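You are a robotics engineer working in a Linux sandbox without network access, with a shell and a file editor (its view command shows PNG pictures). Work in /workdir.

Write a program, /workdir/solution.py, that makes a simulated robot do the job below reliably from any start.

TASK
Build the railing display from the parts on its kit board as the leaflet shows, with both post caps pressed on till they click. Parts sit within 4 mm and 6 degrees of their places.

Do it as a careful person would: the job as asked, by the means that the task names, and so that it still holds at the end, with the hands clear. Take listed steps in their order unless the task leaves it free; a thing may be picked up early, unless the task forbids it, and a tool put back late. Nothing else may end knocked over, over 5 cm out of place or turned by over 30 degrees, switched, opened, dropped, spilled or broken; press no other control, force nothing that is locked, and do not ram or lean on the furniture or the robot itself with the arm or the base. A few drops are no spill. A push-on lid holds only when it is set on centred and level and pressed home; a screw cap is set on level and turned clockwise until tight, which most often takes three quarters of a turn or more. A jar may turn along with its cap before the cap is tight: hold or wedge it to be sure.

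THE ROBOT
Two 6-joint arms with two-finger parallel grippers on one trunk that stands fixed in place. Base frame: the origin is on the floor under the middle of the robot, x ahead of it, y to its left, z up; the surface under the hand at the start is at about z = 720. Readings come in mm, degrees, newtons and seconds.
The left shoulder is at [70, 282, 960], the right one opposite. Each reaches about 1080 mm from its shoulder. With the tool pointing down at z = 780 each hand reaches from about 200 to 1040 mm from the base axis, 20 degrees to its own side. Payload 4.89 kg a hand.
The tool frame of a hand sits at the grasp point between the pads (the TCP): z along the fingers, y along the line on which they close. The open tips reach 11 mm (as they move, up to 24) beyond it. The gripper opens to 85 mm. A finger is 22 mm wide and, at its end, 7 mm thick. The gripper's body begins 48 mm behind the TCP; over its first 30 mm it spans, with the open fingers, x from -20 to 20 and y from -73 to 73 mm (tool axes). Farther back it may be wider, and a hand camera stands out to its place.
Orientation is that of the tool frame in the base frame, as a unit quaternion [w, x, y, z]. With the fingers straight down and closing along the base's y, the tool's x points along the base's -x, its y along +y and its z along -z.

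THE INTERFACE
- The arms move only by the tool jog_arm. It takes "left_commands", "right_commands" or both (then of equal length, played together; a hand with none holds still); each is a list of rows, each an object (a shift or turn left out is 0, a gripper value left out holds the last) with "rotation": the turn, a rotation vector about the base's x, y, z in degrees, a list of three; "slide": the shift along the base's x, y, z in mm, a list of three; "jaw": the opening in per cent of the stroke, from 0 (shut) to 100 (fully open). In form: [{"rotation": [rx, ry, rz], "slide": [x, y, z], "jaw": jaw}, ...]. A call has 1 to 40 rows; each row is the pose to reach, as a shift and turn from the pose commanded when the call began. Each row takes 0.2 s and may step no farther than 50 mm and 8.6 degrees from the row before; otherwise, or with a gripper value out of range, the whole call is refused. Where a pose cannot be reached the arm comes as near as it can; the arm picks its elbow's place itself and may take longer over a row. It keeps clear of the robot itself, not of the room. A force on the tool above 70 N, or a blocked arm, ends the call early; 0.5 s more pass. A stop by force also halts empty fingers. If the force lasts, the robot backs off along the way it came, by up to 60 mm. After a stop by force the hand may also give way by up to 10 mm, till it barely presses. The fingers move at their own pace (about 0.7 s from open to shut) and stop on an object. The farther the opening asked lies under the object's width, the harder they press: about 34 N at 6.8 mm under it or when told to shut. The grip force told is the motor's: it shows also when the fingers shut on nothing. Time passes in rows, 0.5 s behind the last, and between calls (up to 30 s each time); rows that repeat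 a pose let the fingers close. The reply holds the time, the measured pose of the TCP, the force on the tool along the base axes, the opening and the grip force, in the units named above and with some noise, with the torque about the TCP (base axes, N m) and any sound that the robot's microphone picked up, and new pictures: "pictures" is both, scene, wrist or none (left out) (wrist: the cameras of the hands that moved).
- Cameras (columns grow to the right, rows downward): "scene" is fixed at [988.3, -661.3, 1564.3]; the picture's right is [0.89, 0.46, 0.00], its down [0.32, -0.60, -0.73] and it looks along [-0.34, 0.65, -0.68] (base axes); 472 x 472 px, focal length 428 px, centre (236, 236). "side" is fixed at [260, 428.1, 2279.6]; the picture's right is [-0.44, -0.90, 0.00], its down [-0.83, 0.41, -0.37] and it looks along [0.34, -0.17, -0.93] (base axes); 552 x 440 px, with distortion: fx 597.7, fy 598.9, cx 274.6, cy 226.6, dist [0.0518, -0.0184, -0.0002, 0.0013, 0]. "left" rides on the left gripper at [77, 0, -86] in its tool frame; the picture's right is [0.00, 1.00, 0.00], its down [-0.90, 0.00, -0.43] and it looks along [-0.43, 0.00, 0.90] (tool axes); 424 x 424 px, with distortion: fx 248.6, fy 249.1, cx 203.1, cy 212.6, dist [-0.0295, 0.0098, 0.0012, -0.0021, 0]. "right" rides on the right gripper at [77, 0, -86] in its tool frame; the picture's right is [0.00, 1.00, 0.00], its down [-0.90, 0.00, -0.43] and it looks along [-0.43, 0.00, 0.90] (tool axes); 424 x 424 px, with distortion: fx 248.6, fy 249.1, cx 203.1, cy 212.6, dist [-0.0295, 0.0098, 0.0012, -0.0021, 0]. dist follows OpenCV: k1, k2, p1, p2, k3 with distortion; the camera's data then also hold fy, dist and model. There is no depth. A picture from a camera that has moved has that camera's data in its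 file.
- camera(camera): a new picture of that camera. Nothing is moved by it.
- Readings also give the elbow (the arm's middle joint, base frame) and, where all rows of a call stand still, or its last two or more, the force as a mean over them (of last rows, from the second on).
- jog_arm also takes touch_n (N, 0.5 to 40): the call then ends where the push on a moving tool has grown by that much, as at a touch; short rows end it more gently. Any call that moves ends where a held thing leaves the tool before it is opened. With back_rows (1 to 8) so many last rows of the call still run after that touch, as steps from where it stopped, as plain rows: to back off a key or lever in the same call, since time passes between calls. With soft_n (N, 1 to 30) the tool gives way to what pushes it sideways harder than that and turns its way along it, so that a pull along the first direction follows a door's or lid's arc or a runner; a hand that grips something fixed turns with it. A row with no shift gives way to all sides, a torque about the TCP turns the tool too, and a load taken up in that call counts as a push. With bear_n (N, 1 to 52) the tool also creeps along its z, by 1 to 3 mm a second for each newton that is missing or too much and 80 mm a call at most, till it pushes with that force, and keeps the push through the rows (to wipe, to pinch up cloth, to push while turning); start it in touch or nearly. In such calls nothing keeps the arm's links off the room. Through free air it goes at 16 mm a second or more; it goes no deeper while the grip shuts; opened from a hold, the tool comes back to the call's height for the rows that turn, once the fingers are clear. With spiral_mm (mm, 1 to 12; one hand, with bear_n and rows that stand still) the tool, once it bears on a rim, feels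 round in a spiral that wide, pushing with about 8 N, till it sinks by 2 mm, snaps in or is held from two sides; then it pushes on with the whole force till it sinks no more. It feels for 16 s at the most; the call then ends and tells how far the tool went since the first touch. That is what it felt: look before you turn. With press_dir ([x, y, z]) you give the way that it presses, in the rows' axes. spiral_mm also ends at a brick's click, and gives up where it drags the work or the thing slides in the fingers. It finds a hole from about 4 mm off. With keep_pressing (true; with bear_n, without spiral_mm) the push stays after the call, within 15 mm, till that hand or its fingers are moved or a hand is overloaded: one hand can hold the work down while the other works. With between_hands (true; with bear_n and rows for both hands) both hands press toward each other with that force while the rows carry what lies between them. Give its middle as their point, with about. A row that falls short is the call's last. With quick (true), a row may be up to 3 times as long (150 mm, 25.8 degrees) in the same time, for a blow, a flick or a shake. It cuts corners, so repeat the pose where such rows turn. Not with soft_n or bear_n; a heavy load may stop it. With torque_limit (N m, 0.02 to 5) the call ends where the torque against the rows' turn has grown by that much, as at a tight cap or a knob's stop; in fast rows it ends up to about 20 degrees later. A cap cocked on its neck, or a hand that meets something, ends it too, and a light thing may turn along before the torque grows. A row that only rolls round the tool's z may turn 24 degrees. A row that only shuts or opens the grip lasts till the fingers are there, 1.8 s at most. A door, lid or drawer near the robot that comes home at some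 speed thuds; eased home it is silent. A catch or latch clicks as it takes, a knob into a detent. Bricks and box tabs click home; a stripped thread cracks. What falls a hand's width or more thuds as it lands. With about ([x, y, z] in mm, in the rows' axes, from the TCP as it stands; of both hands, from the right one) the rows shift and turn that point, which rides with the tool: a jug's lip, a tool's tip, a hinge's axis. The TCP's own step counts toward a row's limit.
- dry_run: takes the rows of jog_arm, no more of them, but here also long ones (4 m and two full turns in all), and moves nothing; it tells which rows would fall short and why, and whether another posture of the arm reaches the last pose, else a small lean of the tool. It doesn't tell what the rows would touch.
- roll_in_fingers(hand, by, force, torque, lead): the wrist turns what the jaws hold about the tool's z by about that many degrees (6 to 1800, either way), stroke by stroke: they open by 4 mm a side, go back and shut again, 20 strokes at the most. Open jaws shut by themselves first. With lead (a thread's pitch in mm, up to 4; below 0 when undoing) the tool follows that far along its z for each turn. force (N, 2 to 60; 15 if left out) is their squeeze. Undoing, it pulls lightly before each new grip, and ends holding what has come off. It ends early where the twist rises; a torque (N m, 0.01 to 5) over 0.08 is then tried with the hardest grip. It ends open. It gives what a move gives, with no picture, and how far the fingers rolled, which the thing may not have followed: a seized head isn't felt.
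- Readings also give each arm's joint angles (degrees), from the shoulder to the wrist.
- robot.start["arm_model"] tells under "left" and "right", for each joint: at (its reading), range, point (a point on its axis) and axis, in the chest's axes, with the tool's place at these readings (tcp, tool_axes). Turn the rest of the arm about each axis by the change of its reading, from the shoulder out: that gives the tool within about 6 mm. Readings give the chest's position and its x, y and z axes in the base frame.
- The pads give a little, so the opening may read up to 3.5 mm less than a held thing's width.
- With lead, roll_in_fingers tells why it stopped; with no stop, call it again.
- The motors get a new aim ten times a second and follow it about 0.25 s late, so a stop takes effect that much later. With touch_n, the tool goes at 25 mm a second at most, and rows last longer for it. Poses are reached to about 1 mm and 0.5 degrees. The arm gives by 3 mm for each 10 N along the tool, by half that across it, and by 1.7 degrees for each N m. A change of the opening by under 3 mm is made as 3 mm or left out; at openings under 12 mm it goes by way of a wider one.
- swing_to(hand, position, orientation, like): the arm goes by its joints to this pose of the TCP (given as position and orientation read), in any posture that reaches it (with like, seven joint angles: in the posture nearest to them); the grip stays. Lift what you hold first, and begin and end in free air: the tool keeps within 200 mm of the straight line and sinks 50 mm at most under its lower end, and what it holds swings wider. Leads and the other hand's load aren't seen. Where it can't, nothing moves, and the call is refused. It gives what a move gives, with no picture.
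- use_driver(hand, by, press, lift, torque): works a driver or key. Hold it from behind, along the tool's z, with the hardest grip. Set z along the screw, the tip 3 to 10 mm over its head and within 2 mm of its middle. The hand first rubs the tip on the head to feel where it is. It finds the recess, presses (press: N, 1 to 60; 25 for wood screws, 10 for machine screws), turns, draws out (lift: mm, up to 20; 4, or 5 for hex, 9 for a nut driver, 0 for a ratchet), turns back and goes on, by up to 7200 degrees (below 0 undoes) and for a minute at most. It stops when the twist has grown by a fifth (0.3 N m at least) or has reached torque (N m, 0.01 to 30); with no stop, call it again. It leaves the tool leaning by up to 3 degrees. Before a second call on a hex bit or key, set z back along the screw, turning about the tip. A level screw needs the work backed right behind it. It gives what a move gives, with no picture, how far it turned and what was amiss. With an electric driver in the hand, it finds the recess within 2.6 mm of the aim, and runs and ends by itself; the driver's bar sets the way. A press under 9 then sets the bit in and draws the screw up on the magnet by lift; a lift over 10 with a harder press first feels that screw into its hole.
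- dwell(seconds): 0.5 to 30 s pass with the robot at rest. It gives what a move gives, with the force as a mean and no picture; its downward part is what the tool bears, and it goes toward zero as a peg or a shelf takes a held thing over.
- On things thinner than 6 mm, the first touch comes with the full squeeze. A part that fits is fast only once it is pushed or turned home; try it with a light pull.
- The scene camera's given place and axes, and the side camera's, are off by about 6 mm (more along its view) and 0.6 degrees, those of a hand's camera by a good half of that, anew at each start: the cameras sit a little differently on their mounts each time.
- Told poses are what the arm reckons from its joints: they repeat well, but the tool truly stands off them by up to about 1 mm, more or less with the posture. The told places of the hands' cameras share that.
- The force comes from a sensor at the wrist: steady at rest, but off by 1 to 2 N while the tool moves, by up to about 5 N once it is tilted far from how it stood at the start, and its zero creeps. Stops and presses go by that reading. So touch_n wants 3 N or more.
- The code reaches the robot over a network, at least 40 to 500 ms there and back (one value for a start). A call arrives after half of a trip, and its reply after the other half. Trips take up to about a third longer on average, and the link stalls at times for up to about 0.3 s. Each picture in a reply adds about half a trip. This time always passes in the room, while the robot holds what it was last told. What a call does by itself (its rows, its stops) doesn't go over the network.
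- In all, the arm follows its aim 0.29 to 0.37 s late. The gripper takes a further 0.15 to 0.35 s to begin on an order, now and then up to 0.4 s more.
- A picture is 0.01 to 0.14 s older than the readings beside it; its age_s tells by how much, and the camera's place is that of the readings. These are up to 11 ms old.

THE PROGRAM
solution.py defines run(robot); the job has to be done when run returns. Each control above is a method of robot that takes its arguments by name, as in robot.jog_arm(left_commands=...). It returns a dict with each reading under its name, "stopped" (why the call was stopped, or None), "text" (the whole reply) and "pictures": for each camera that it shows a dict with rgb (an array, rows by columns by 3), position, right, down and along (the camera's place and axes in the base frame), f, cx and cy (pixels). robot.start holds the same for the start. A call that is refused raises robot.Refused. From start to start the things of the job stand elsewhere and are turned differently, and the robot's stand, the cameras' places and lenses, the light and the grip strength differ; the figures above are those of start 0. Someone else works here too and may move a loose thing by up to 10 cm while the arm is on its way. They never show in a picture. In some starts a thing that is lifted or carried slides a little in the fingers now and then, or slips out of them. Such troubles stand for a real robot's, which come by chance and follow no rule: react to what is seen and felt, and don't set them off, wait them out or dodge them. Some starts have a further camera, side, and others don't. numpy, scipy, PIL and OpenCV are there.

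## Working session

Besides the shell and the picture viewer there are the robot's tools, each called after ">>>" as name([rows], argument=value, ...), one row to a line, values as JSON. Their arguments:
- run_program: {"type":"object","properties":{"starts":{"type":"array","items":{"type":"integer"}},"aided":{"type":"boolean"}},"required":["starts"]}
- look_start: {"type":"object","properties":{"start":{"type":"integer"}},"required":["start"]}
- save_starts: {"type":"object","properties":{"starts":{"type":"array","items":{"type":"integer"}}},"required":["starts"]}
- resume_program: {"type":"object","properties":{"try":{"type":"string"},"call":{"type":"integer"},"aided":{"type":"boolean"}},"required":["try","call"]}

Start 0 reads:
t: 0.0
left_position: [608.9, 327.0, 1061.4]
left_orientation: [0.0, 0.0, 1.0, 0.0]
left_force: [0.0, 0.0, 0.0]
left_torque: [0.0, 0.0, 0.0]
left_grip_width: 85.2
left_grasp_force: 0.0
left_joint angles: [-4.4, 7.6, 0.0, 93.9, 101.5, 90.0, -4.4]
left_elbow: [116.0, 417.2, 1381.1]
right_position: [594.6, -180.1, 1104.1]
right_orientation: [0.001, -0.003, 1.0, -0.001]
right_force: [0.0, 0.0, 0.0]
right_torque: [0.0, 0.0, 0.0]
right_grip_width: 85.2
right_grasp_force: 0.1
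right_joint angles: [11.0, 10.8, 0.0, 83.8, 94.6, 90.1, 10.6]
right_elbow: [137.0, -397.9, 1377.0]
chest position: [-0.1, 0.1, 960.0]
chest axes: [[1.0, -0.0004, 0.0], [0.0004, 1.0, 0.0], [0.0, 0.0, 1.0]]
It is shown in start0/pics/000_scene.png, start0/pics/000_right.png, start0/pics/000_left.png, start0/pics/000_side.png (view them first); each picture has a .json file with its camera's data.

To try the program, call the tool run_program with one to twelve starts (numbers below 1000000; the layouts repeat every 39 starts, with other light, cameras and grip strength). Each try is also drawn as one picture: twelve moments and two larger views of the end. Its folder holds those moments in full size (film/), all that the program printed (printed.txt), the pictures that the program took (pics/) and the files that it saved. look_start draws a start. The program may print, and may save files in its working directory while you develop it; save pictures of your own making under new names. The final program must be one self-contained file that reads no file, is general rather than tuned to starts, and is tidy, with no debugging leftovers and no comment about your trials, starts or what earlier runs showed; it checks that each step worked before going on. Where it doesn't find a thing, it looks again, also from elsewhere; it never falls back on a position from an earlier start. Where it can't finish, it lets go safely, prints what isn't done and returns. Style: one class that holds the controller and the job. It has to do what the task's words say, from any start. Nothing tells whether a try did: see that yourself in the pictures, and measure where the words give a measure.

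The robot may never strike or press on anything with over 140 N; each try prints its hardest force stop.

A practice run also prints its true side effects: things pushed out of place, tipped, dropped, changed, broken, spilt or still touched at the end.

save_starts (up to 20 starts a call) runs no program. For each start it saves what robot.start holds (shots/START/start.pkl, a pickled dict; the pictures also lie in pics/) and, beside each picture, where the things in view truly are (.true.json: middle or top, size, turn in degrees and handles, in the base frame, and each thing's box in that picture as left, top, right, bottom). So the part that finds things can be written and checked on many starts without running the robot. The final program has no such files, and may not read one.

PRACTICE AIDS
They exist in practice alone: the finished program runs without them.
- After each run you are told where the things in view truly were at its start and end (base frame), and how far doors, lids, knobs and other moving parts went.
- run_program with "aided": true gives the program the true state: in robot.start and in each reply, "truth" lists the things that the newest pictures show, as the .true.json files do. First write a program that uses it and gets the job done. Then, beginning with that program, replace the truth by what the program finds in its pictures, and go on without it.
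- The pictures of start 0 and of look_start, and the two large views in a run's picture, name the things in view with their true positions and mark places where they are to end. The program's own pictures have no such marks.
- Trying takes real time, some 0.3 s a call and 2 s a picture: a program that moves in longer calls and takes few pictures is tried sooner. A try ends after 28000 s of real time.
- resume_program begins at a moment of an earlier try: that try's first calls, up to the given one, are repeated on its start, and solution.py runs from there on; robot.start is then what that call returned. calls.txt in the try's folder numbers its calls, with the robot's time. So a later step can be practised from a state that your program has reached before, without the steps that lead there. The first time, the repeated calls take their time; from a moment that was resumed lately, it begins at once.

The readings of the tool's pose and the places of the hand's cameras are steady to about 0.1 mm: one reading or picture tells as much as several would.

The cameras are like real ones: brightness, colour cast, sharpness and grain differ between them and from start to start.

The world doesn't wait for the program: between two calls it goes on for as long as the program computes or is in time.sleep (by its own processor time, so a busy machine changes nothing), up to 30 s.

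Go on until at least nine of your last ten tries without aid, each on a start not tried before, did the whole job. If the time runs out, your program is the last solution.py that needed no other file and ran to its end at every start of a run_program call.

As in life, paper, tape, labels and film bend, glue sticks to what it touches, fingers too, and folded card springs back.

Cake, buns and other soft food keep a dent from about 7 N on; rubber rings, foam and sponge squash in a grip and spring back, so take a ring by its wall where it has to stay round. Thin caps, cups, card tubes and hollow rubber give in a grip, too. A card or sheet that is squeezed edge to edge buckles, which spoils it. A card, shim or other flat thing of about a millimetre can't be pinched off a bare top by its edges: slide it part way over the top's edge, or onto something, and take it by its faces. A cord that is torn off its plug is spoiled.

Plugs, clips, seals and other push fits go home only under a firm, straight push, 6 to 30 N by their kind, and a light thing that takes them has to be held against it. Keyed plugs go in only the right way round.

```bash
cd /workdir && ls -laR . | head -50 && cat start0/pics/*.json && nproc && free -g && python3 -c "import cv2, scipy, numpy; print(cv2.__version__, scipy.__version__, numpy.__version__)"
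```

```text
.:
total 16
drwxr-xr-x  4 agent agent 4096 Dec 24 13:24 .
drwxr-xr-x 22 root  root  4096 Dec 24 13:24 ..
drwxr-xr-x  2 agent agent 4096 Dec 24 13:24 pics
drwxr-xr-x  3 agent agent 4096 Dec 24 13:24 start0

./pics:
total 8
drwxr-xr-x 2 agent agent 4096 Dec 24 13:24 .
drwxr-xr-x 4 agent agent 4096 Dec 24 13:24 ..

./start0:
total 12
drwxr-xr-x 3 agent agent 4096 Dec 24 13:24 .
drwxr-xr-x 4 agent agent 4096 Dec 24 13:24 ..
drwxr-xr-x 2 agent agent 4096 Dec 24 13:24 pics

./start0/pics:
total 1236
drwxr-xr-x 2 agent agent   4096 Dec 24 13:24 .
drwxr-xr-x 3 agent agent   4096 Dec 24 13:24 ..
-rw-r--r-- 1 agent agent    274 Jan  1  1970 000_left.json
-rw-r--r-- 1 agent agent 255352 Jan  1  1970 000_left.png
-rw-r--r-- 1 agent agent    274 Jan  1  1970 000_right.json
-rw-r--r-- 1 agent agent 261326 Jan  1  1970 000_right.png
-rw-r--r-- 1 agent agent    195 Jan  1  1970 000_scene.json
-rw-r--r-- 1 agent agent 361285 Jan  1  1970 000_scene.png
-rw-r--r-- 1 agent agent    276 Jan  1  1970 000_side.json
-rw-r--r-- 1 agent agent 353684 Jan  1  1970 000_side.png
{"position": [531.0, 326.9, 1147.0], "right": [0.0007, 1.0, -0.0008], "down": [0.9024, -0.0003, 0.4308], "along": [0.4308, -0.0011, -0.9024], "f": 248.6, "cx": 203.1, "cy": 212.6, "fy": 249.1, "dist": [-0.0295, 0.0098, 0.0012, -0.0021, 0], "model": "radial", "age_s": 0.033}{"position": [517.6, -180.8, 1190.2], "right": [-0.0063, 1.0, -0.0017], "down": [0.9017, 0.0064, 0.4324], "along": [0.4324, 0.0011, -0.9017], "f": 248.6, "cx": 203.1, "cy": 212.6, "fy": 249.1, "dist": [-0.0295, 0.0098, 0.0012, -0.0021, 0], "model": "radial", "age_s": 0.047}{"position": [988.3, -661.3, 1564.3], "right": [0.8854, 0.4649, 0.0], "down": [0.3155, -0.601, -0.7344], "along": [-0.3414, 0.6502, -0.6788], "f": 428.2, "cx": 236.0, "cy": 236.0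, "age_s": 0.049}{"position": [260.0, 428.1, 2279.6], "right": [-0.4449, -0.8956, 0.0], "down": [-0.8305, 0.4125, -0.3742], "along": [0.3352, -0.1665, -0.9273], "f": 597.7, "cx": 274.6, "cy": 226.6, "fy": 598.9, "dist": [0.0518, -0.0184, -0.0002, 0.0013, 0], "model": "radial", "age_s": 0.023}2
               total        used        free      shared  buff/cache   available
Mem:               3           0           3           0           0           3
Swap:              0           0           0
4.12.0 1.16.1 2.3.5
```

View /workdir/start0/pics/000_scene.png

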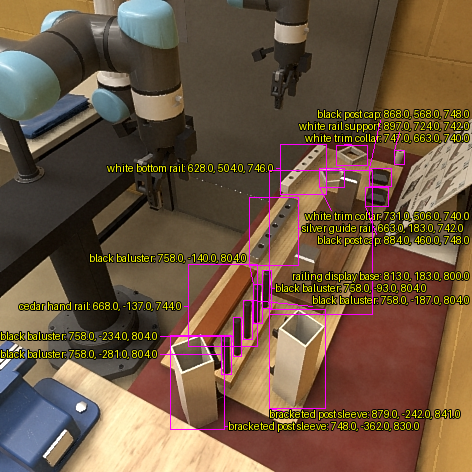

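View /workdir/start0/pics/000_right.png

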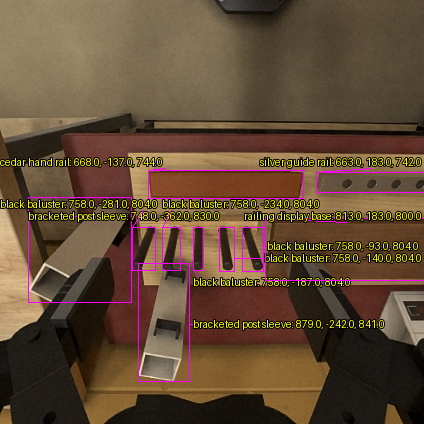

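View /workdir/start0/pics/000_left.png

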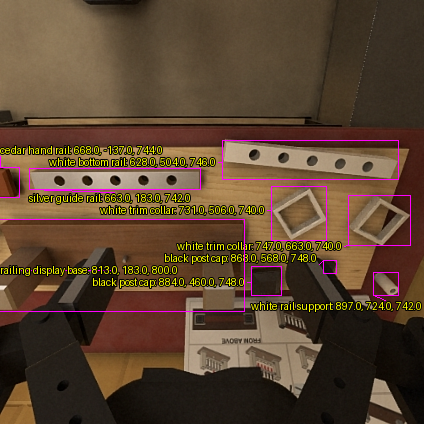

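View /workdir/start0/pics/000_side.png

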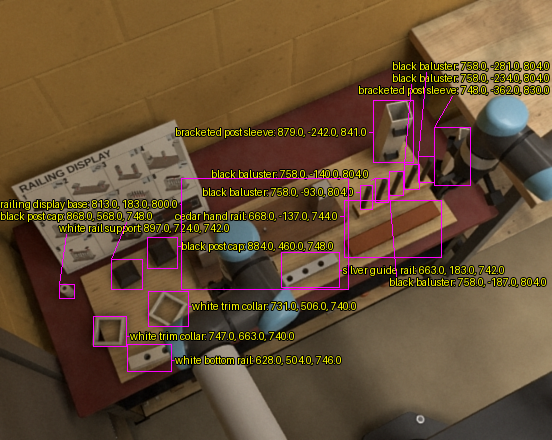

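>>> save_starts(starts=[0,1,2,3,4,5,6,7,8,9,10,11,12,13,14,15,16,17,18,19])

```text
shots/0: start.pkl, pics/000_scene.true.json, pics/000_right.true.json, pics/000_left.true.json, pics/000_side.true.json
shots/1: start.pkl, pics/000_scene.true.json, pics/000_right.true.json, pics/000_left.true.json, pics/000_side.true.json
shots/2: start.pkl, pics/000_scene.true.json, pics/000_right.true.json, pics/000_left.true.json, pics/000_side.true.json
shots/3: start.pkl, pics/000_scene.true.json, pics/000_right.true.json, pics/000_left.true.json, pics/000_side.true.json
shots/4: start.pkl, pics/000_scene.true.json, pics/000_right.true.json, pics/000_left.true.json, pics/000_side.true.json
shots/5: start.pkl, pics/000_scene.true.json, pics/000_right.true.json, pics/000_left.true.json, pics/000_side.true.json
shots/6: start.pkl, pics/000_scene.true.json, pics/000_right.true.json, pics/000_left.true.json, pics/000_side.true.json
shots/7: start.pkl, pics/000_scene.true.json, pics/000_right.true.json, pics/000_left.true.json, pics/000_side.true.json
shots/8: start.pkl, pics/000_scene.true.json, pics/000_right.true.json, pics/000_left.true.json, pics/000_side.true.json
shots/9: start.pkl, pics/000_scene.true.json, pics/000_right.true.json, pics/000_left.true.json, pics/000_side.true.json
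shots/10: start.pkl, pics/000_scene.true.json, pics/000_right.true.json, pics/000_left.true.json, pics/000_side.true.json
shots/11: start.pkl, pics/000_scene.true.json, pics/000_right.true.json, pics/000_left.true.json, pics/000_side.true.json
shots/12: start.pkl, pics/000_scene.true.json, pics/000_right.true.json, pics/000_left.true.json, pics/000_side.true.json
shots/13: start.pkl, pics/000_scene.true.json, pics/000_right.true.json, pics/000_left.true.json, pics/000_side.true.json
shots/14: start.pkl, pics/000_scene.true.json, pics/000_right.true.json, pics/000_left.true.json, pics/000_side.true.json
shots/15: start.pkl, pics/000_scene.true.json, pics/000_right.true.json, pics/000_left.true.json, pics/000_side.true.json
shots/16: start.pkl, pics/000_scene.true.json, pics/000_right.true.json, pics/000_left.true.json, pics/000_side.true.json
shots/17: start.pkl, pics/000_scene.true.json, pics/000_right.true.json, pics/000_left.true.json, pics/000_side.true.json
shots/18: start.pkl, pics/000_scene.true.json, pics/000_right.true.json, pics/000_left.true.json, pics/000_side.true.json
shots/19: start.pkl, pics/000_scene.true.json, pics/000_right.true.json, pics/000_left.true.json, pics/000_side.true.json
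```

>>> save_starts(starts=[20,21,22,23,24,25,26,27,28,29,30,31,32,33,34,35,36,37,38,39])

```text
shots/20: start.pkl, pics/000_scene.true.json, pics/000_right.true.json, pics/000_left.true.json, pics/000_side.true.json
shots/21: start.pkl, pics/000_scene.true.json, pics/000_right.true.json, pics/000_left.true.json, pics/000_side.true.json
shots/22: start.pkl, pics/000_scene.true.json, pics/000_right.true.json, pics/000_left.true.json, pics/000_side.true.json
shots/23: start.pkl, pics/000_scene.true.json, pics/000_right.true.json, pics/000_left.true.json, pics/000_side.true.json
shots/24: start.pkl, pics/000_scene.true.json, pics/000_right.true.json, pics/000_left.true.json, pics/000_side.true.json
shots/25: start.pkl, pics/000_scene.true.json, pics/000_right.true.json, pics/000_left.true.json, pics/000_side.true.json
shots/26: start.pkl, pics/000_scene.true.json, pics/000_right.true.json, pics/000_left.true.json, pics/000_side.true.json
shots/27: start.pkl, pics/000_scene.true.json, pics/000_right.true.json, pics/000_left.true.json, pics/000_side.true.json
shots/28: start.pkl, pics/000_scene.true.json, pics/000_right.true.json, pics/000_left.true.json, pics/000_side.true.json
shots/29: start.pkl, pics/000_scene.true.json, pics/000_right.true.json, pics/000_left.true.json, pics/000_side.true.json
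shots/30: start.pkl, pics/000_scene.true.json, pics/000_right.true.json, pics/000_left.true.json, pics/000_side.true.json
shots/31: start.pkl, pics/000_scene.true.json, pics/000_right.true.json, pics/000_left.true.json, pics/000_side.true.json
shots/32: start.pkl, pics/000_scene.true.json, pics/000_right.true.json, pics/000_left.true.json, pics/000_side.true.json
shots/33: start.pkl, pics/000_scene.true.json, pics/000_right.true.json, pics/000_left.true.json, pics/000_side.true.json
shots/34: start.pkl, pics/000_scene.true.json, pics/000_right.true.json, pics/000_left.true.json, pics/000_side.true.json
shots/35: start.pkl, pics/000_scene.true.json, pics/000_right.true.json, pics/000_left.true.json, pics/000_side.true.json
shots/36: start.pkl, pics/000_scene.true.json, pics/000_right.true.json, pics/000_left.true.json, pics/000_side.true.json
shots/37: start.pkl, pics/000_scene.true.json, pics/000_right.true.json, pics/000_left.true.json, pics/000_side.true.json
shots/38: start.pkl, pics/000_scene.true.json, pics/000_right.true.json, pics/000_left.true.json, pics/000_side.true.json
shots/39: start.pkl, pics/000_scene.true.json, pics/000_right.true.json, pics/000_left.true.json, pics/000_side.true.json
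```

```bash
cd /workdir && ls -R shots/0; cat shots/0/pics/000_scene.true.json; python3 -c "
import pickle
s=pickle.load(open('shots/0/start.pkl','rb'))
for k,v in s.items():
    if k=='pictures':
        for c,p in v.items():
            print(c,{a:(b if a!='rgb' else b.shape) for a,b in p.items()})
    else: print(k,v)
"
```

```text
shots/0:
pics
start.pkl

shots/0/pics:
000_left.json
000_left.png
000_left.true.json
000_right.json
000_right.png
000_right.true.json
000_scene.json
000_scene.png
000_scene.true.json
000_side.json
000_side.png
000_side.true.json
{"time_s": 0.0, "things": [{"name": "white trim collar", "centre": [731.0, 506.0, 740.0], "size": [74.0, 74.0, 18.0], "yaw": 125.0, "tilt": 0, "foot_top_z": [731.0, 749.0], "box": [319, 168, 344, 187]}, {"name": "bracketed post sleeve", "centre": [879.0, -242.0, 841.0], "size": [74.0, 56.0, 220.0], "yaw": 166.0, "tilt": 0, "foot_top_z": [731.0, 951.0], "box": [269, 309, 325, 408]}, {"name": "white trim collar", "centre": [747.0, 663.0, 740.0], "size": [74.0, 74.0, 18.0], "yaw": -27.0, "tilt": 0, "foot_top_z": [731.0, 749.0], "box": [336, 145, 367, 165]}, {"name": "bracketed post sleeve", "centre": [748.0, -362.0, 830.0], "size": [74.0, 56.0, 220.0], "yaw": 52.0, "tilt": 0, "foot_top_z": [720.0, 940.0], "box": [170, 335, 224, 429]}, {"name": "white rail support", "centre": [897.0, 724.0, 742.0], "size": [24.0, 24.0, 45.0], "yaw": 157.0, "tilt": 0, "foot_top_z": [720.0, 765.0], "box": [394, 150, 404, 164]}, {"name": "white bottom rail", "centre": [628.0, 504.0, 746.0], "size": [281.0, 30.0, 30.0], "yaw": -96.0, "tilt": 0, "foot_top_z": [731.0, 761.0], "box": [280, 144, 326, 194]}, {"name": "silver guide rail", "centre": [663.0, 183.0, 742.0], "size": [281.0, 30.0, 22.0], "yaw": -90.0, "tilt": 0, "foot_top_z": [731.0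, 753.0], "box": [249, 197, 298, 265]}, {"name": "black baluster", "centre": [758.0, -93.0, 804.0], "size": [16.0, 16.0, 146.0], "yaw": -90.0, "tilt": 0, "foot_top_z": [731.0, 877.0], "box": [262, 270, 271, 308]}, {"name": "black baluster", "centre": [758.0, -140.0, 804.0], "size": [16.0, 16.0, 146.0], "yaw": -90.0, "tilt": 0, "foot_top_z": [731.0, 877.0], "box": [253, 284, 262, 323]}, {"name": "black baluster", "centre": [758.0, -187.0, 804.0], "size": [16.0, 16.0, 146.0], "yaw": -90.0, "tilt": 0, "foot_top_z": [731.0, 877.0], "box": [243, 300, 252, 339]}, {"name": "black baluster", "centre": [758.0, -234.0, 804.0], "size": [16.0, 16.0, 146.0], "yaw": -90.0, "tilt": 0, "foot_top_z": [731.0, 877.0], "box": [233, 317, 241, 356]}, {"name": "black baluster", "centre": [758.0, -281.0, 804.0], "size": [16.0, 16.0, 146.0], "yaw": -90.0, "tilt": 0, "foot_top_z": [731.0, 877.0], "box": [221, 335, 231, 374]}, {"name": "cedar hand rail", "centre": [668.0, -137.0, 744.0], "size": [281.0, 48.0, 26.0], "yaw": -90.0, "tilt": 0, "foot_top_z": [731.0, 757.0], "box": [188, 264, 257, 346]}, {"name": "black post cap", "centre": [884.0, 460.0, 748.0], "size": [60.0, 60.0, 34.0], "yaw": -85.0, "tilt": 0, "foot_top_z": [731.0, 765.0], "box": [365, 187, 388, 206]}, {"name": "black post cap", "centre": [868.0, 568.0, 748.0], "size": [60.0, 60.0, 34.0], "yaw": -85.0, "tilt": 0, "foot_top_z": [731.0, 765.0], "box": [369, 168, 391, 186]}, {"name": "railing display base", "centre": [813.0, 183.0, 800.0], "size": [440.0, 140.0, 138.0], "yaw": -90.0, "tilt": 0, "foot_top_z": [731.0, 869.0], "box": [269, 170, 372, 314]}]}stopped None
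text t: 0.0
left_position: [608.9, 327.0, 1061.4]
left_orientation: [0.0, 0.0, 1.0, 0.0]
left_force: [0.0, 0.0, 0.0]
left_torque: [0.0, 0.0, 0.0]
left_grip_width: 85.2
left_grasp_force: 0.0
left_joint angles: [-4.4, 7.6, 0.0, 93.9, 101.5, 90.0, -4.4]
left_elbow: [116.0, 417.2, 1381.1]
right_position: [594.6, -180.1, 1104.1]
right_orientation: [0.001, -0.003, 1.0, -0.001]
right_force: [0.0, 0.0, 0.0]
right_torque: [0.0, 0.0, 0.0]
right_grip_width: 85.2
right_grasp_force: 0.1
right_joint angles: [11.0, 10.8, 0.0, 83.8, 94.6, 90.1, 10.6]
right_elbow: [137.0, -397.9, 1377.0]
chest position: [-0.1, 0.1, 960.0]
chest axes: [[1.0, -0.0004, 0.0], [0.0004, 1.0, 0.0], [0.0, 0.0, 1.0]]
t 0.0
left_position [608.9, 327.0, 1061.4]
left_orientation [0.0, 0.0, 1.0, 0.0]
left_force [0.0, 0.0, 0.0]
left_torque [0.0, 0.0, 0.0]
left_grip_width 85.2
left_grasp_force 0.0
left_joint angles [-4.4, 7.6, 0.0, 93.9, 101.5, 90.0, -4.4]
left_elbow [116.0, 417.2, 1381.1]
right_position [594.6, -180.1, 1104.1]
right_orientation [0.001, -0.003, 1.0, -0.001]
right_force [0.0, 0.0, 0.0]
right_torque [0.0, 0.0, 0.0]
right_grip_width 85.2
right_grasp_force 0.1
right_joint angles [11.0, 10.8, 0.0, 83.8, 94.6, 90.1, 10.6]
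right_elbow [137.0, -397.9, 1377.0]
chest position [-0.1, 0.1, 960.0]
chest axes [[1.0, -0.0004, 0.0], [0.0004, 1.0, 0.0], [0.0, 0.0, 1.0]]
scene {'position': array([ 988.3, -661.3, 1564.3]), 'right': array([0.8854, 0.4649, 0.    ]), 'down': array([ 0.3155, -0.601 , -0.7344]), 'along': array([-0.3414,  0.6502, -0.6788]), 'f': 428.2, 'cx': 236.0, 'cy': 236.0, 'age_s': 0.049, 'rgb': (472, 472, 3)}
right {'position': array([ 517.6, -180.8, 1190.2]), 'right': array([-0.0063,  1.    , -0.0017]), 'down': array([0.9017, 0.0064, 0.4324]), 'along': array([ 0.4324,  0.0011, -0.9017]), 'f': 248.6, 'cx': 203.1, 'cy': 212.6, 'fy': 249.1, 'dist': array([-0.0295,  0.0098,  0.0012, -0.0021,  0.    ]), 'model': 'radial', 'age_s': 0.047, 'rgb': (424, 424, 3)}
left {'position': array([ 531. ,  326.9, 1147. ]), 'right': array([ 7.e-04,  1.e+00, -8.e-04]), 'down': array([ 9.024e-01, -3.000e-04,  4.308e-01]), 'along': array([ 0.4308, -0.0011, -0.9024]), 'f': 248.6, 'cx': 203.1, 'cy': 212.6, 'fy': 249.1, 'dist': array([-0.0295,  0.0098,  0.0012, -0.0021,  0.    ]), 'model': 'radial', 'age_s': 0.033, 'rgb': (424, 424, 3)}
side {'position': array([ 260. ,  428.1, 2279.6]), 'right': array([-0.4449, -0.8956,  0.    ]), 'down': array([-0.8305,  0.4125, -0.3742]), 'along': array([ 0.3352, -0.1665, -0.9273]), 'f': 597.7, 'cx': 274.6, 'cy': 226.6, 'fy': 598.9, 'dist': array([ 0.0518, -0.0184, -0.0002,  0.0013,  0.    ]), 'model': 'radial', 'age_s': 0.023, 'rgb': (440, 552, 3)}
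arm_model {'left': {'at': [-4.35, 7.55, 0.0, 93.9, 101.46, 89.97, -4.36], 'range': [[-170.0, 170.0], [-95.0, 112.0], [0.0, 0.0], [2.0, 164.0], [-66.0, 273.0], [-170.0, 170.0], [-175.0, 175.0]], 'point': [[60.0, 420.0, 0.0], [70.5, 282.4, 0.0], [70.5, 282.4, 0.0], [116.2, 417.3, 421.3], [499.3, 446.4, 343.5], [509.0, 319.8, 343.5], [608.7, 327.3, 243.5]], 'axis': [[0.0, 0.0, -1.0], [-0.0759, 0.9971, 0.0], [0.0, 0.0, 0.0], [-0.0759, 0.9971, 0.0], [0.0759, -0.9971, 0.0], [0.9971, 0.0759, 0.0001], [-0.0002, 0.0006, 1.0]], 'slides': [False, False, False, False, False, False, False], 'tcp': [608.7, 327.2, 101.4], 'tool_axes': [[-1.0, 0.0002, -0.0002], [0.0002, 1.0, -0.0006], [0.0002, -0.0006, -1.0]]}, 'right': {'at': [10.99, 10.8, 0.0, 83.77, 94.64, 90.09, 10.61], 'range': [[-170.0, 170.0], [-95.0, 112.0], [0.0, 0.0], [2.0, 164.0], [-66.0, 273.0], [-170.0, 170.0], [-175.0, 175.0]], 'point': [[60.0, -420.0, 0.0], [33.7, -284.5, 0.0], [33.7, -284.5, 0.0], [136.9, -397.9, 417.5], [520.4, -323.4, 386.2], [496.2, -198.8, 386.2], [594.5, -179.8, 286.3]], 'axis': [[0.0, 0.0, 1.0], [-0.1907, 0.9817, 0.0], [0.0, 0.0, 0.0], [-0.1907, 0.9817, 0.0], [0.1907, -0.9817, 0.0], [-0.9817, -0.1907, -0.0011], [0.0013, -0.0013, -1.0]], 'slides': [False, False, False, False, False, False, False], 'tcp': [594.7, -180.0, 144.3], 'tool_axes': [[-1.0, -0.0067, -0.0013], [-0.0067, 1.0, -0.0013], [0.0013, -0.0013, -1.0]]}}
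```

```bash
cd /workdir && mkdir -p v && cat > tools.py <<'EOF'
import pickle, json, numpy as np, cv2
from PIL import Image
def load(s): return pickle.load(open(f'/workdir/shots/{s}/start.pkl','rb'))
def truth(s):
    import glob
    out=[]
    for f in glob.glob(f'/workdir/shots/{s}/pics/*.true.json'):
        for t in json.load(open(f))['things']:
            if not any(t['name']==o['name'] and t['centre']==o['centre'] for o in out): out.append(t)
    return sorted(out,key=lambda t:t['name'])
def up(im,k,interp=cv2.INTER_CUBIC): return cv2.resize(im,None,fx=k,fy=k,interpolation=interp)
def save(n,im): Image.fromarray(np.ascontiguousarray(im).astype(np.uint8)).save('/workdir/v/'+n+'.png')
EOF
python3 -c "
from tools import *
s=load(0)
for c in s['pictures']: save('s0_'+c,up(s['pictures'][c]['rgb'],2.5))
for i in range(40):
    s=load(i); T=truth(i)
    b=[t for t in T if 'base' in t['name']]
    print(i,list(s['pictures']),len(T),b[0]['centre'],b[0]['size'],b[0]['yaw'],b[0]['foot_top_z'],s['left_position'],s['right_position'],s['chest position'])
"
```

```text
0 ['scene', 'right', 'left', 'side'] 16 [813.0, 183.0, 800.0] [440.0, 140.0, 138.0] -90.0 [731.0, 869.0] [608.9, 327.0, 1061.4] [594.6, -180.1, 1104.1] [-0.1, 0.1, 960.0]Traceback (most recent call last):
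  File "<string>", line 8, in <module>
    print(i,list(s['pictures']),len(T),b[0]['centre'],b[0]['size'],b[0]['yaw'],b[0]['foot_top_z'],s['left_position'],s['right_position'],s['chest position'])
                                       ~^^^
IndexError: list index out of range
```

View /workdir/v/s0_side.png

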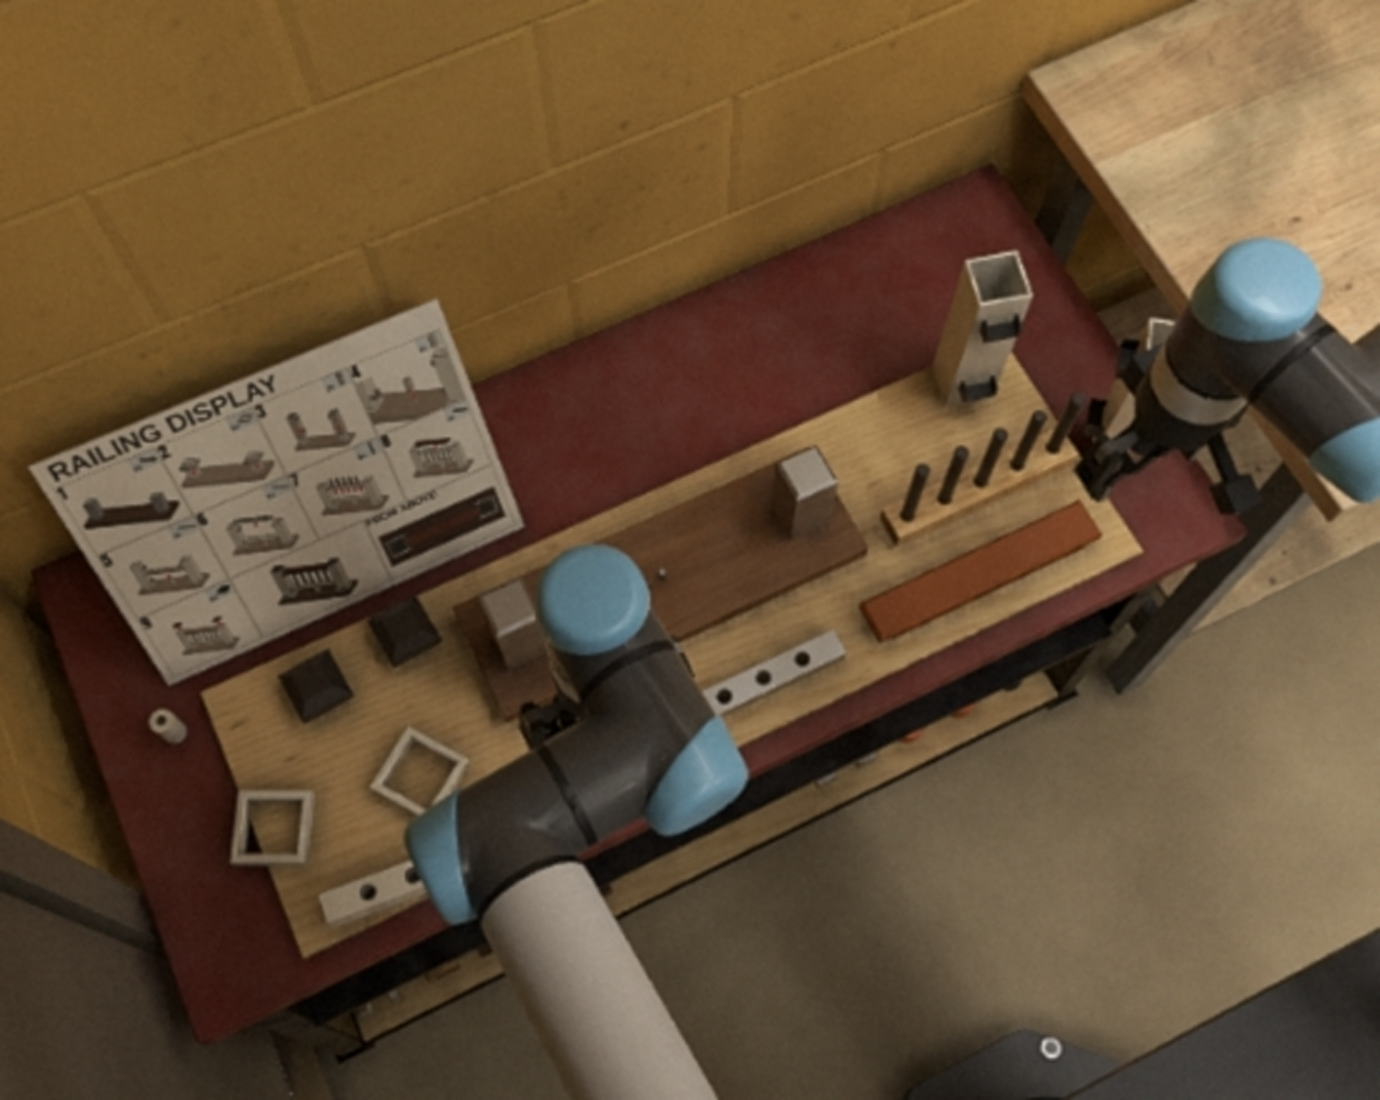

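View /workdir/v/s0_scene.png

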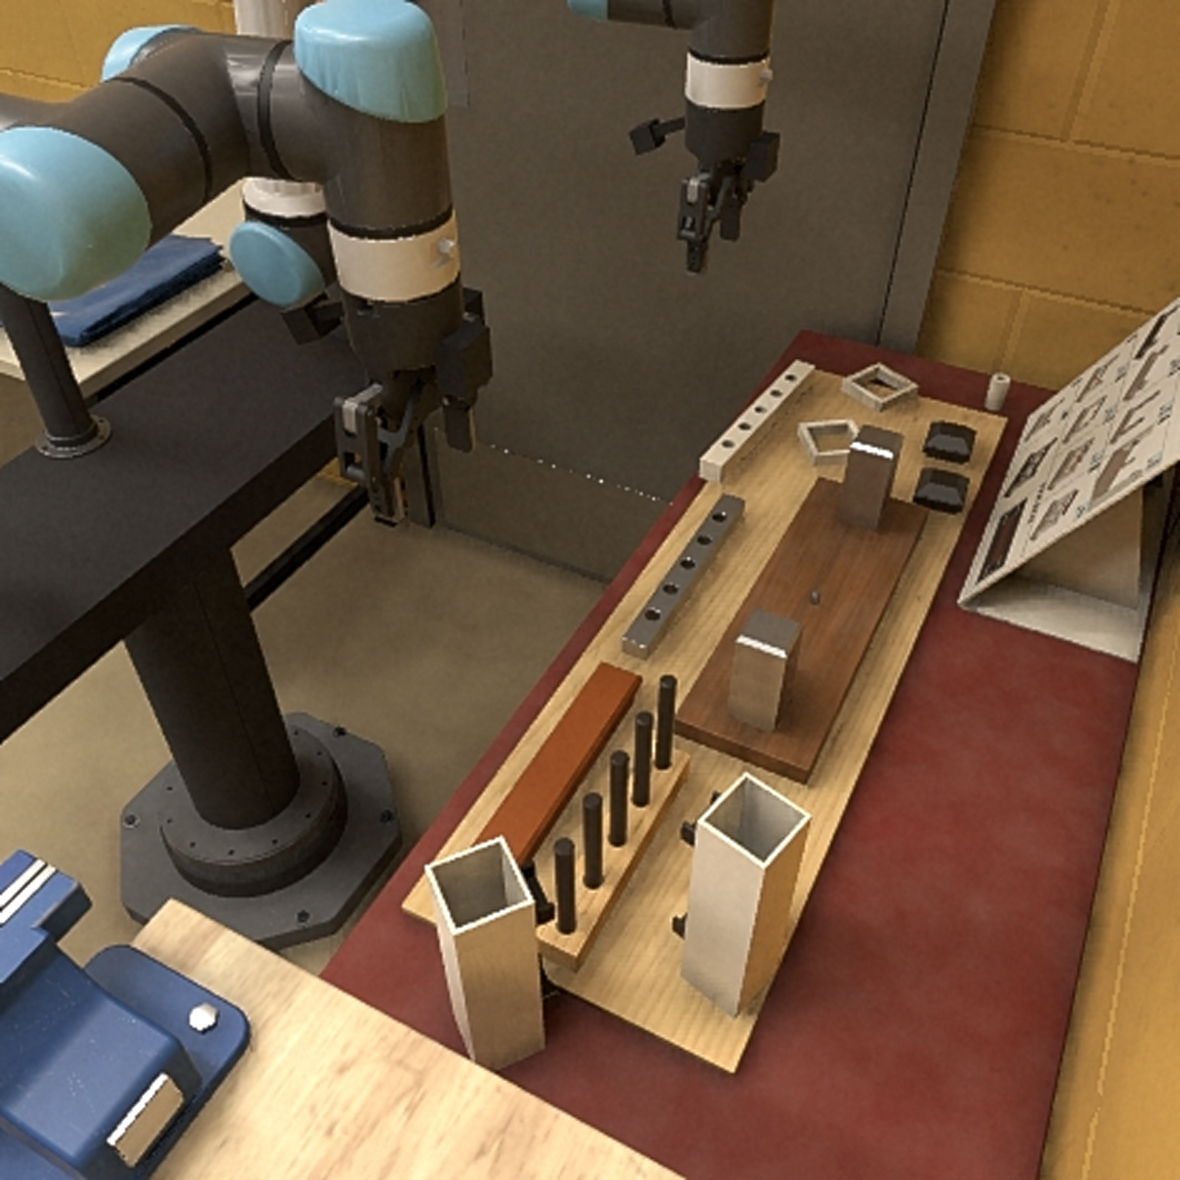

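```bash
cd /workdir && python3 -c "
from tools import *
for i in range(0,8):
    s=load(i); T=truth(i)
    print('==',i,list(s['pictures']),len(T),s['left_position'],s['right_position'],s['chest position'])
    for t in T: print('   ',t['name'],t['centre'],t['size'],t['yaw'],t['tilt'],t['foot_top_z'],{k:v for k,v in t.items() if k not in ('name','centre','size','yaw','tilt','foot_top_z','box')})
"
python3 -c "
from tools import *
for g in range(0,40,10):
    ims=[]
    for i in range(g,g+10):
        s=load(i)
        ims.append(cv2.resize(s['pictures']['scene']['rgb'],(400,400)))
    save('scenes%d'%g,np.vstack([np.hstack(ims[:5]),np.hstack(ims[5:])]))
"
```

```text
== 0 ['scene', 'right', 'left', 'side'] 16 [608.9, 327.0, 1061.4] [594.6, -180.1, 1104.1] [-0.1, 0.1, 960.0]
    black baluster [758.0, -93.0, 804.0] [16.0, 16.0, 146.0] -90.0 0 [731.0, 877.0] {}
    black baluster [758.0, -140.0, 804.0] [16.0, 16.0, 146.0] -90.0 0 [731.0, 877.0] {}
    black baluster [758.0, -187.0, 804.0] [16.0, 16.0, 146.0] -90.0 0 [731.0, 877.0] {}
    black baluster [758.0, -234.0, 804.0] [16.0, 16.0, 146.0] -90.0 0 [731.0, 877.0] {}
    black baluster [758.0, -281.0, 804.0] [16.0, 16.0, 146.0] -90.0 0 [731.0, 877.0] {}
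    black post cap [884.0, 460.0, 748.0] [60.0, 60.0, 34.0] -85.0 0 [731.0, 765.0] {}
    black post cap [868.0, 568.0, 748.0] [60.0, 60.0, 34.0] -85.0 0 [731.0, 765.0] {}
    bracketed post sleeve [879.0, -242.0, 841.0] [74.0, 56.0, 220.0] 166.0 0 [731.0, 951.0] {}
    bracketed post sleeve [748.0, -362.0, 830.0] [74.0, 56.0, 220.0] 52.0 0 [720.0, 940.0] {}
    cedar hand rail [668.0, -137.0, 744.0] [281.0, 48.0, 26.0] -90.0 0 [731.0, 757.0] {}
    railing display base [813.0, 183.0, 800.0] [440.0, 140.0, 138.0] -90.0 0 [731.0, 869.0] {}
    silver guide rail [663.0, 183.0, 742.0] [281.0, 30.0, 22.0] -90.0 0 [731.0, 753.0] {}
    white bottom rail [628.0, 504.0, 746.0] [281.0, 30.0, 30.0] -96.0 0 [731.0, 761.0] {}
    white rail support [897.0, 724.0, 742.0] [24.0, 24.0, 45.0] 157.0 0 [720.0, 765.0] {}
    white trim collar [731.0, 506.0, 740.0] [74.0, 74.0, 18.0] 125.0 0 [731.0, 749.0] {}
    white trim collar [747.0, 663.0, 740.0] [74.0, 74.0, 18.0] -27.0 0 [731.0, 749.0] {}
== 1 ['scene', 'right', 'left', 'side'] 16 [623.9, 306.1, 1094.8] [423.1, -560.0, 1122.6] [-0.0, -0.0, 959.9]
    black baluster [808.0, -43.0, 804.0] [16.0, 16.0, 146.0] -90.0 0 [731.0, 877.0] {}
    black baluster [808.0, -90.0, 804.0] [16.0, 16.0, 146.0] -90.0 0 [731.0, 877.0] {}
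    black baluster [808.0, -137.0, 804.0] [16.0, 16.0, 146.0] -90.0 0 [731.0, 877.0] {}
    black baluster [808.0, -184.0, 804.0] [16.0, 16.0, 146.0] -90.0 0 [731.0, 877.0] {}
    black baluster [808.0, -231.0, 804.0] [16.0, 16.0, 146.0] -90.0 0 [731.0, 877.0] {}
    black post cap [928.0, 556.0, 748.0] [60.0, 60.0, 34.0] -18.0 0 [731.0, 765.0] {}
    black post cap [819.0, 731.0, 748.0] [60.0, 60.0, 34.0] 88.0 0 [731.0, 765.0] {}
    bracketed post sleeve [800.0, -329.0, 830.0] [74.0, 56.0, 220.0] -91.0 0 [720.0, 940.0] {}
    bracketed post sleeve [954.0, -35.0, 841.0] [74.0, 56.0, 220.0] -3.0 0 [731.0, 951.0] {}
    cedar hand rail [718.0, -87.0, 744.0] [281.0, 48.0, 26.0] -90.0 0 [731.0, 757.0] {}
    silver guide rail [666.0, 255.0, 742.0] [281.0, 30.0, 22.0] 87.0 0 [731.0, 753.0] {}Traceback (most recent call last):
  File "<string>", line 6, in <module>
    for t in T: print('   ',t['name'],t['centre'],t['size'],t['yaw'],t['tilt'],t['foot_top_z'],{k:v for k,v in t.items() if k not in ('name','centre','size','yaw','tilt','foot_top_z','box')})
                                                  ~^^^^^^^^
KeyError: 'size'
```

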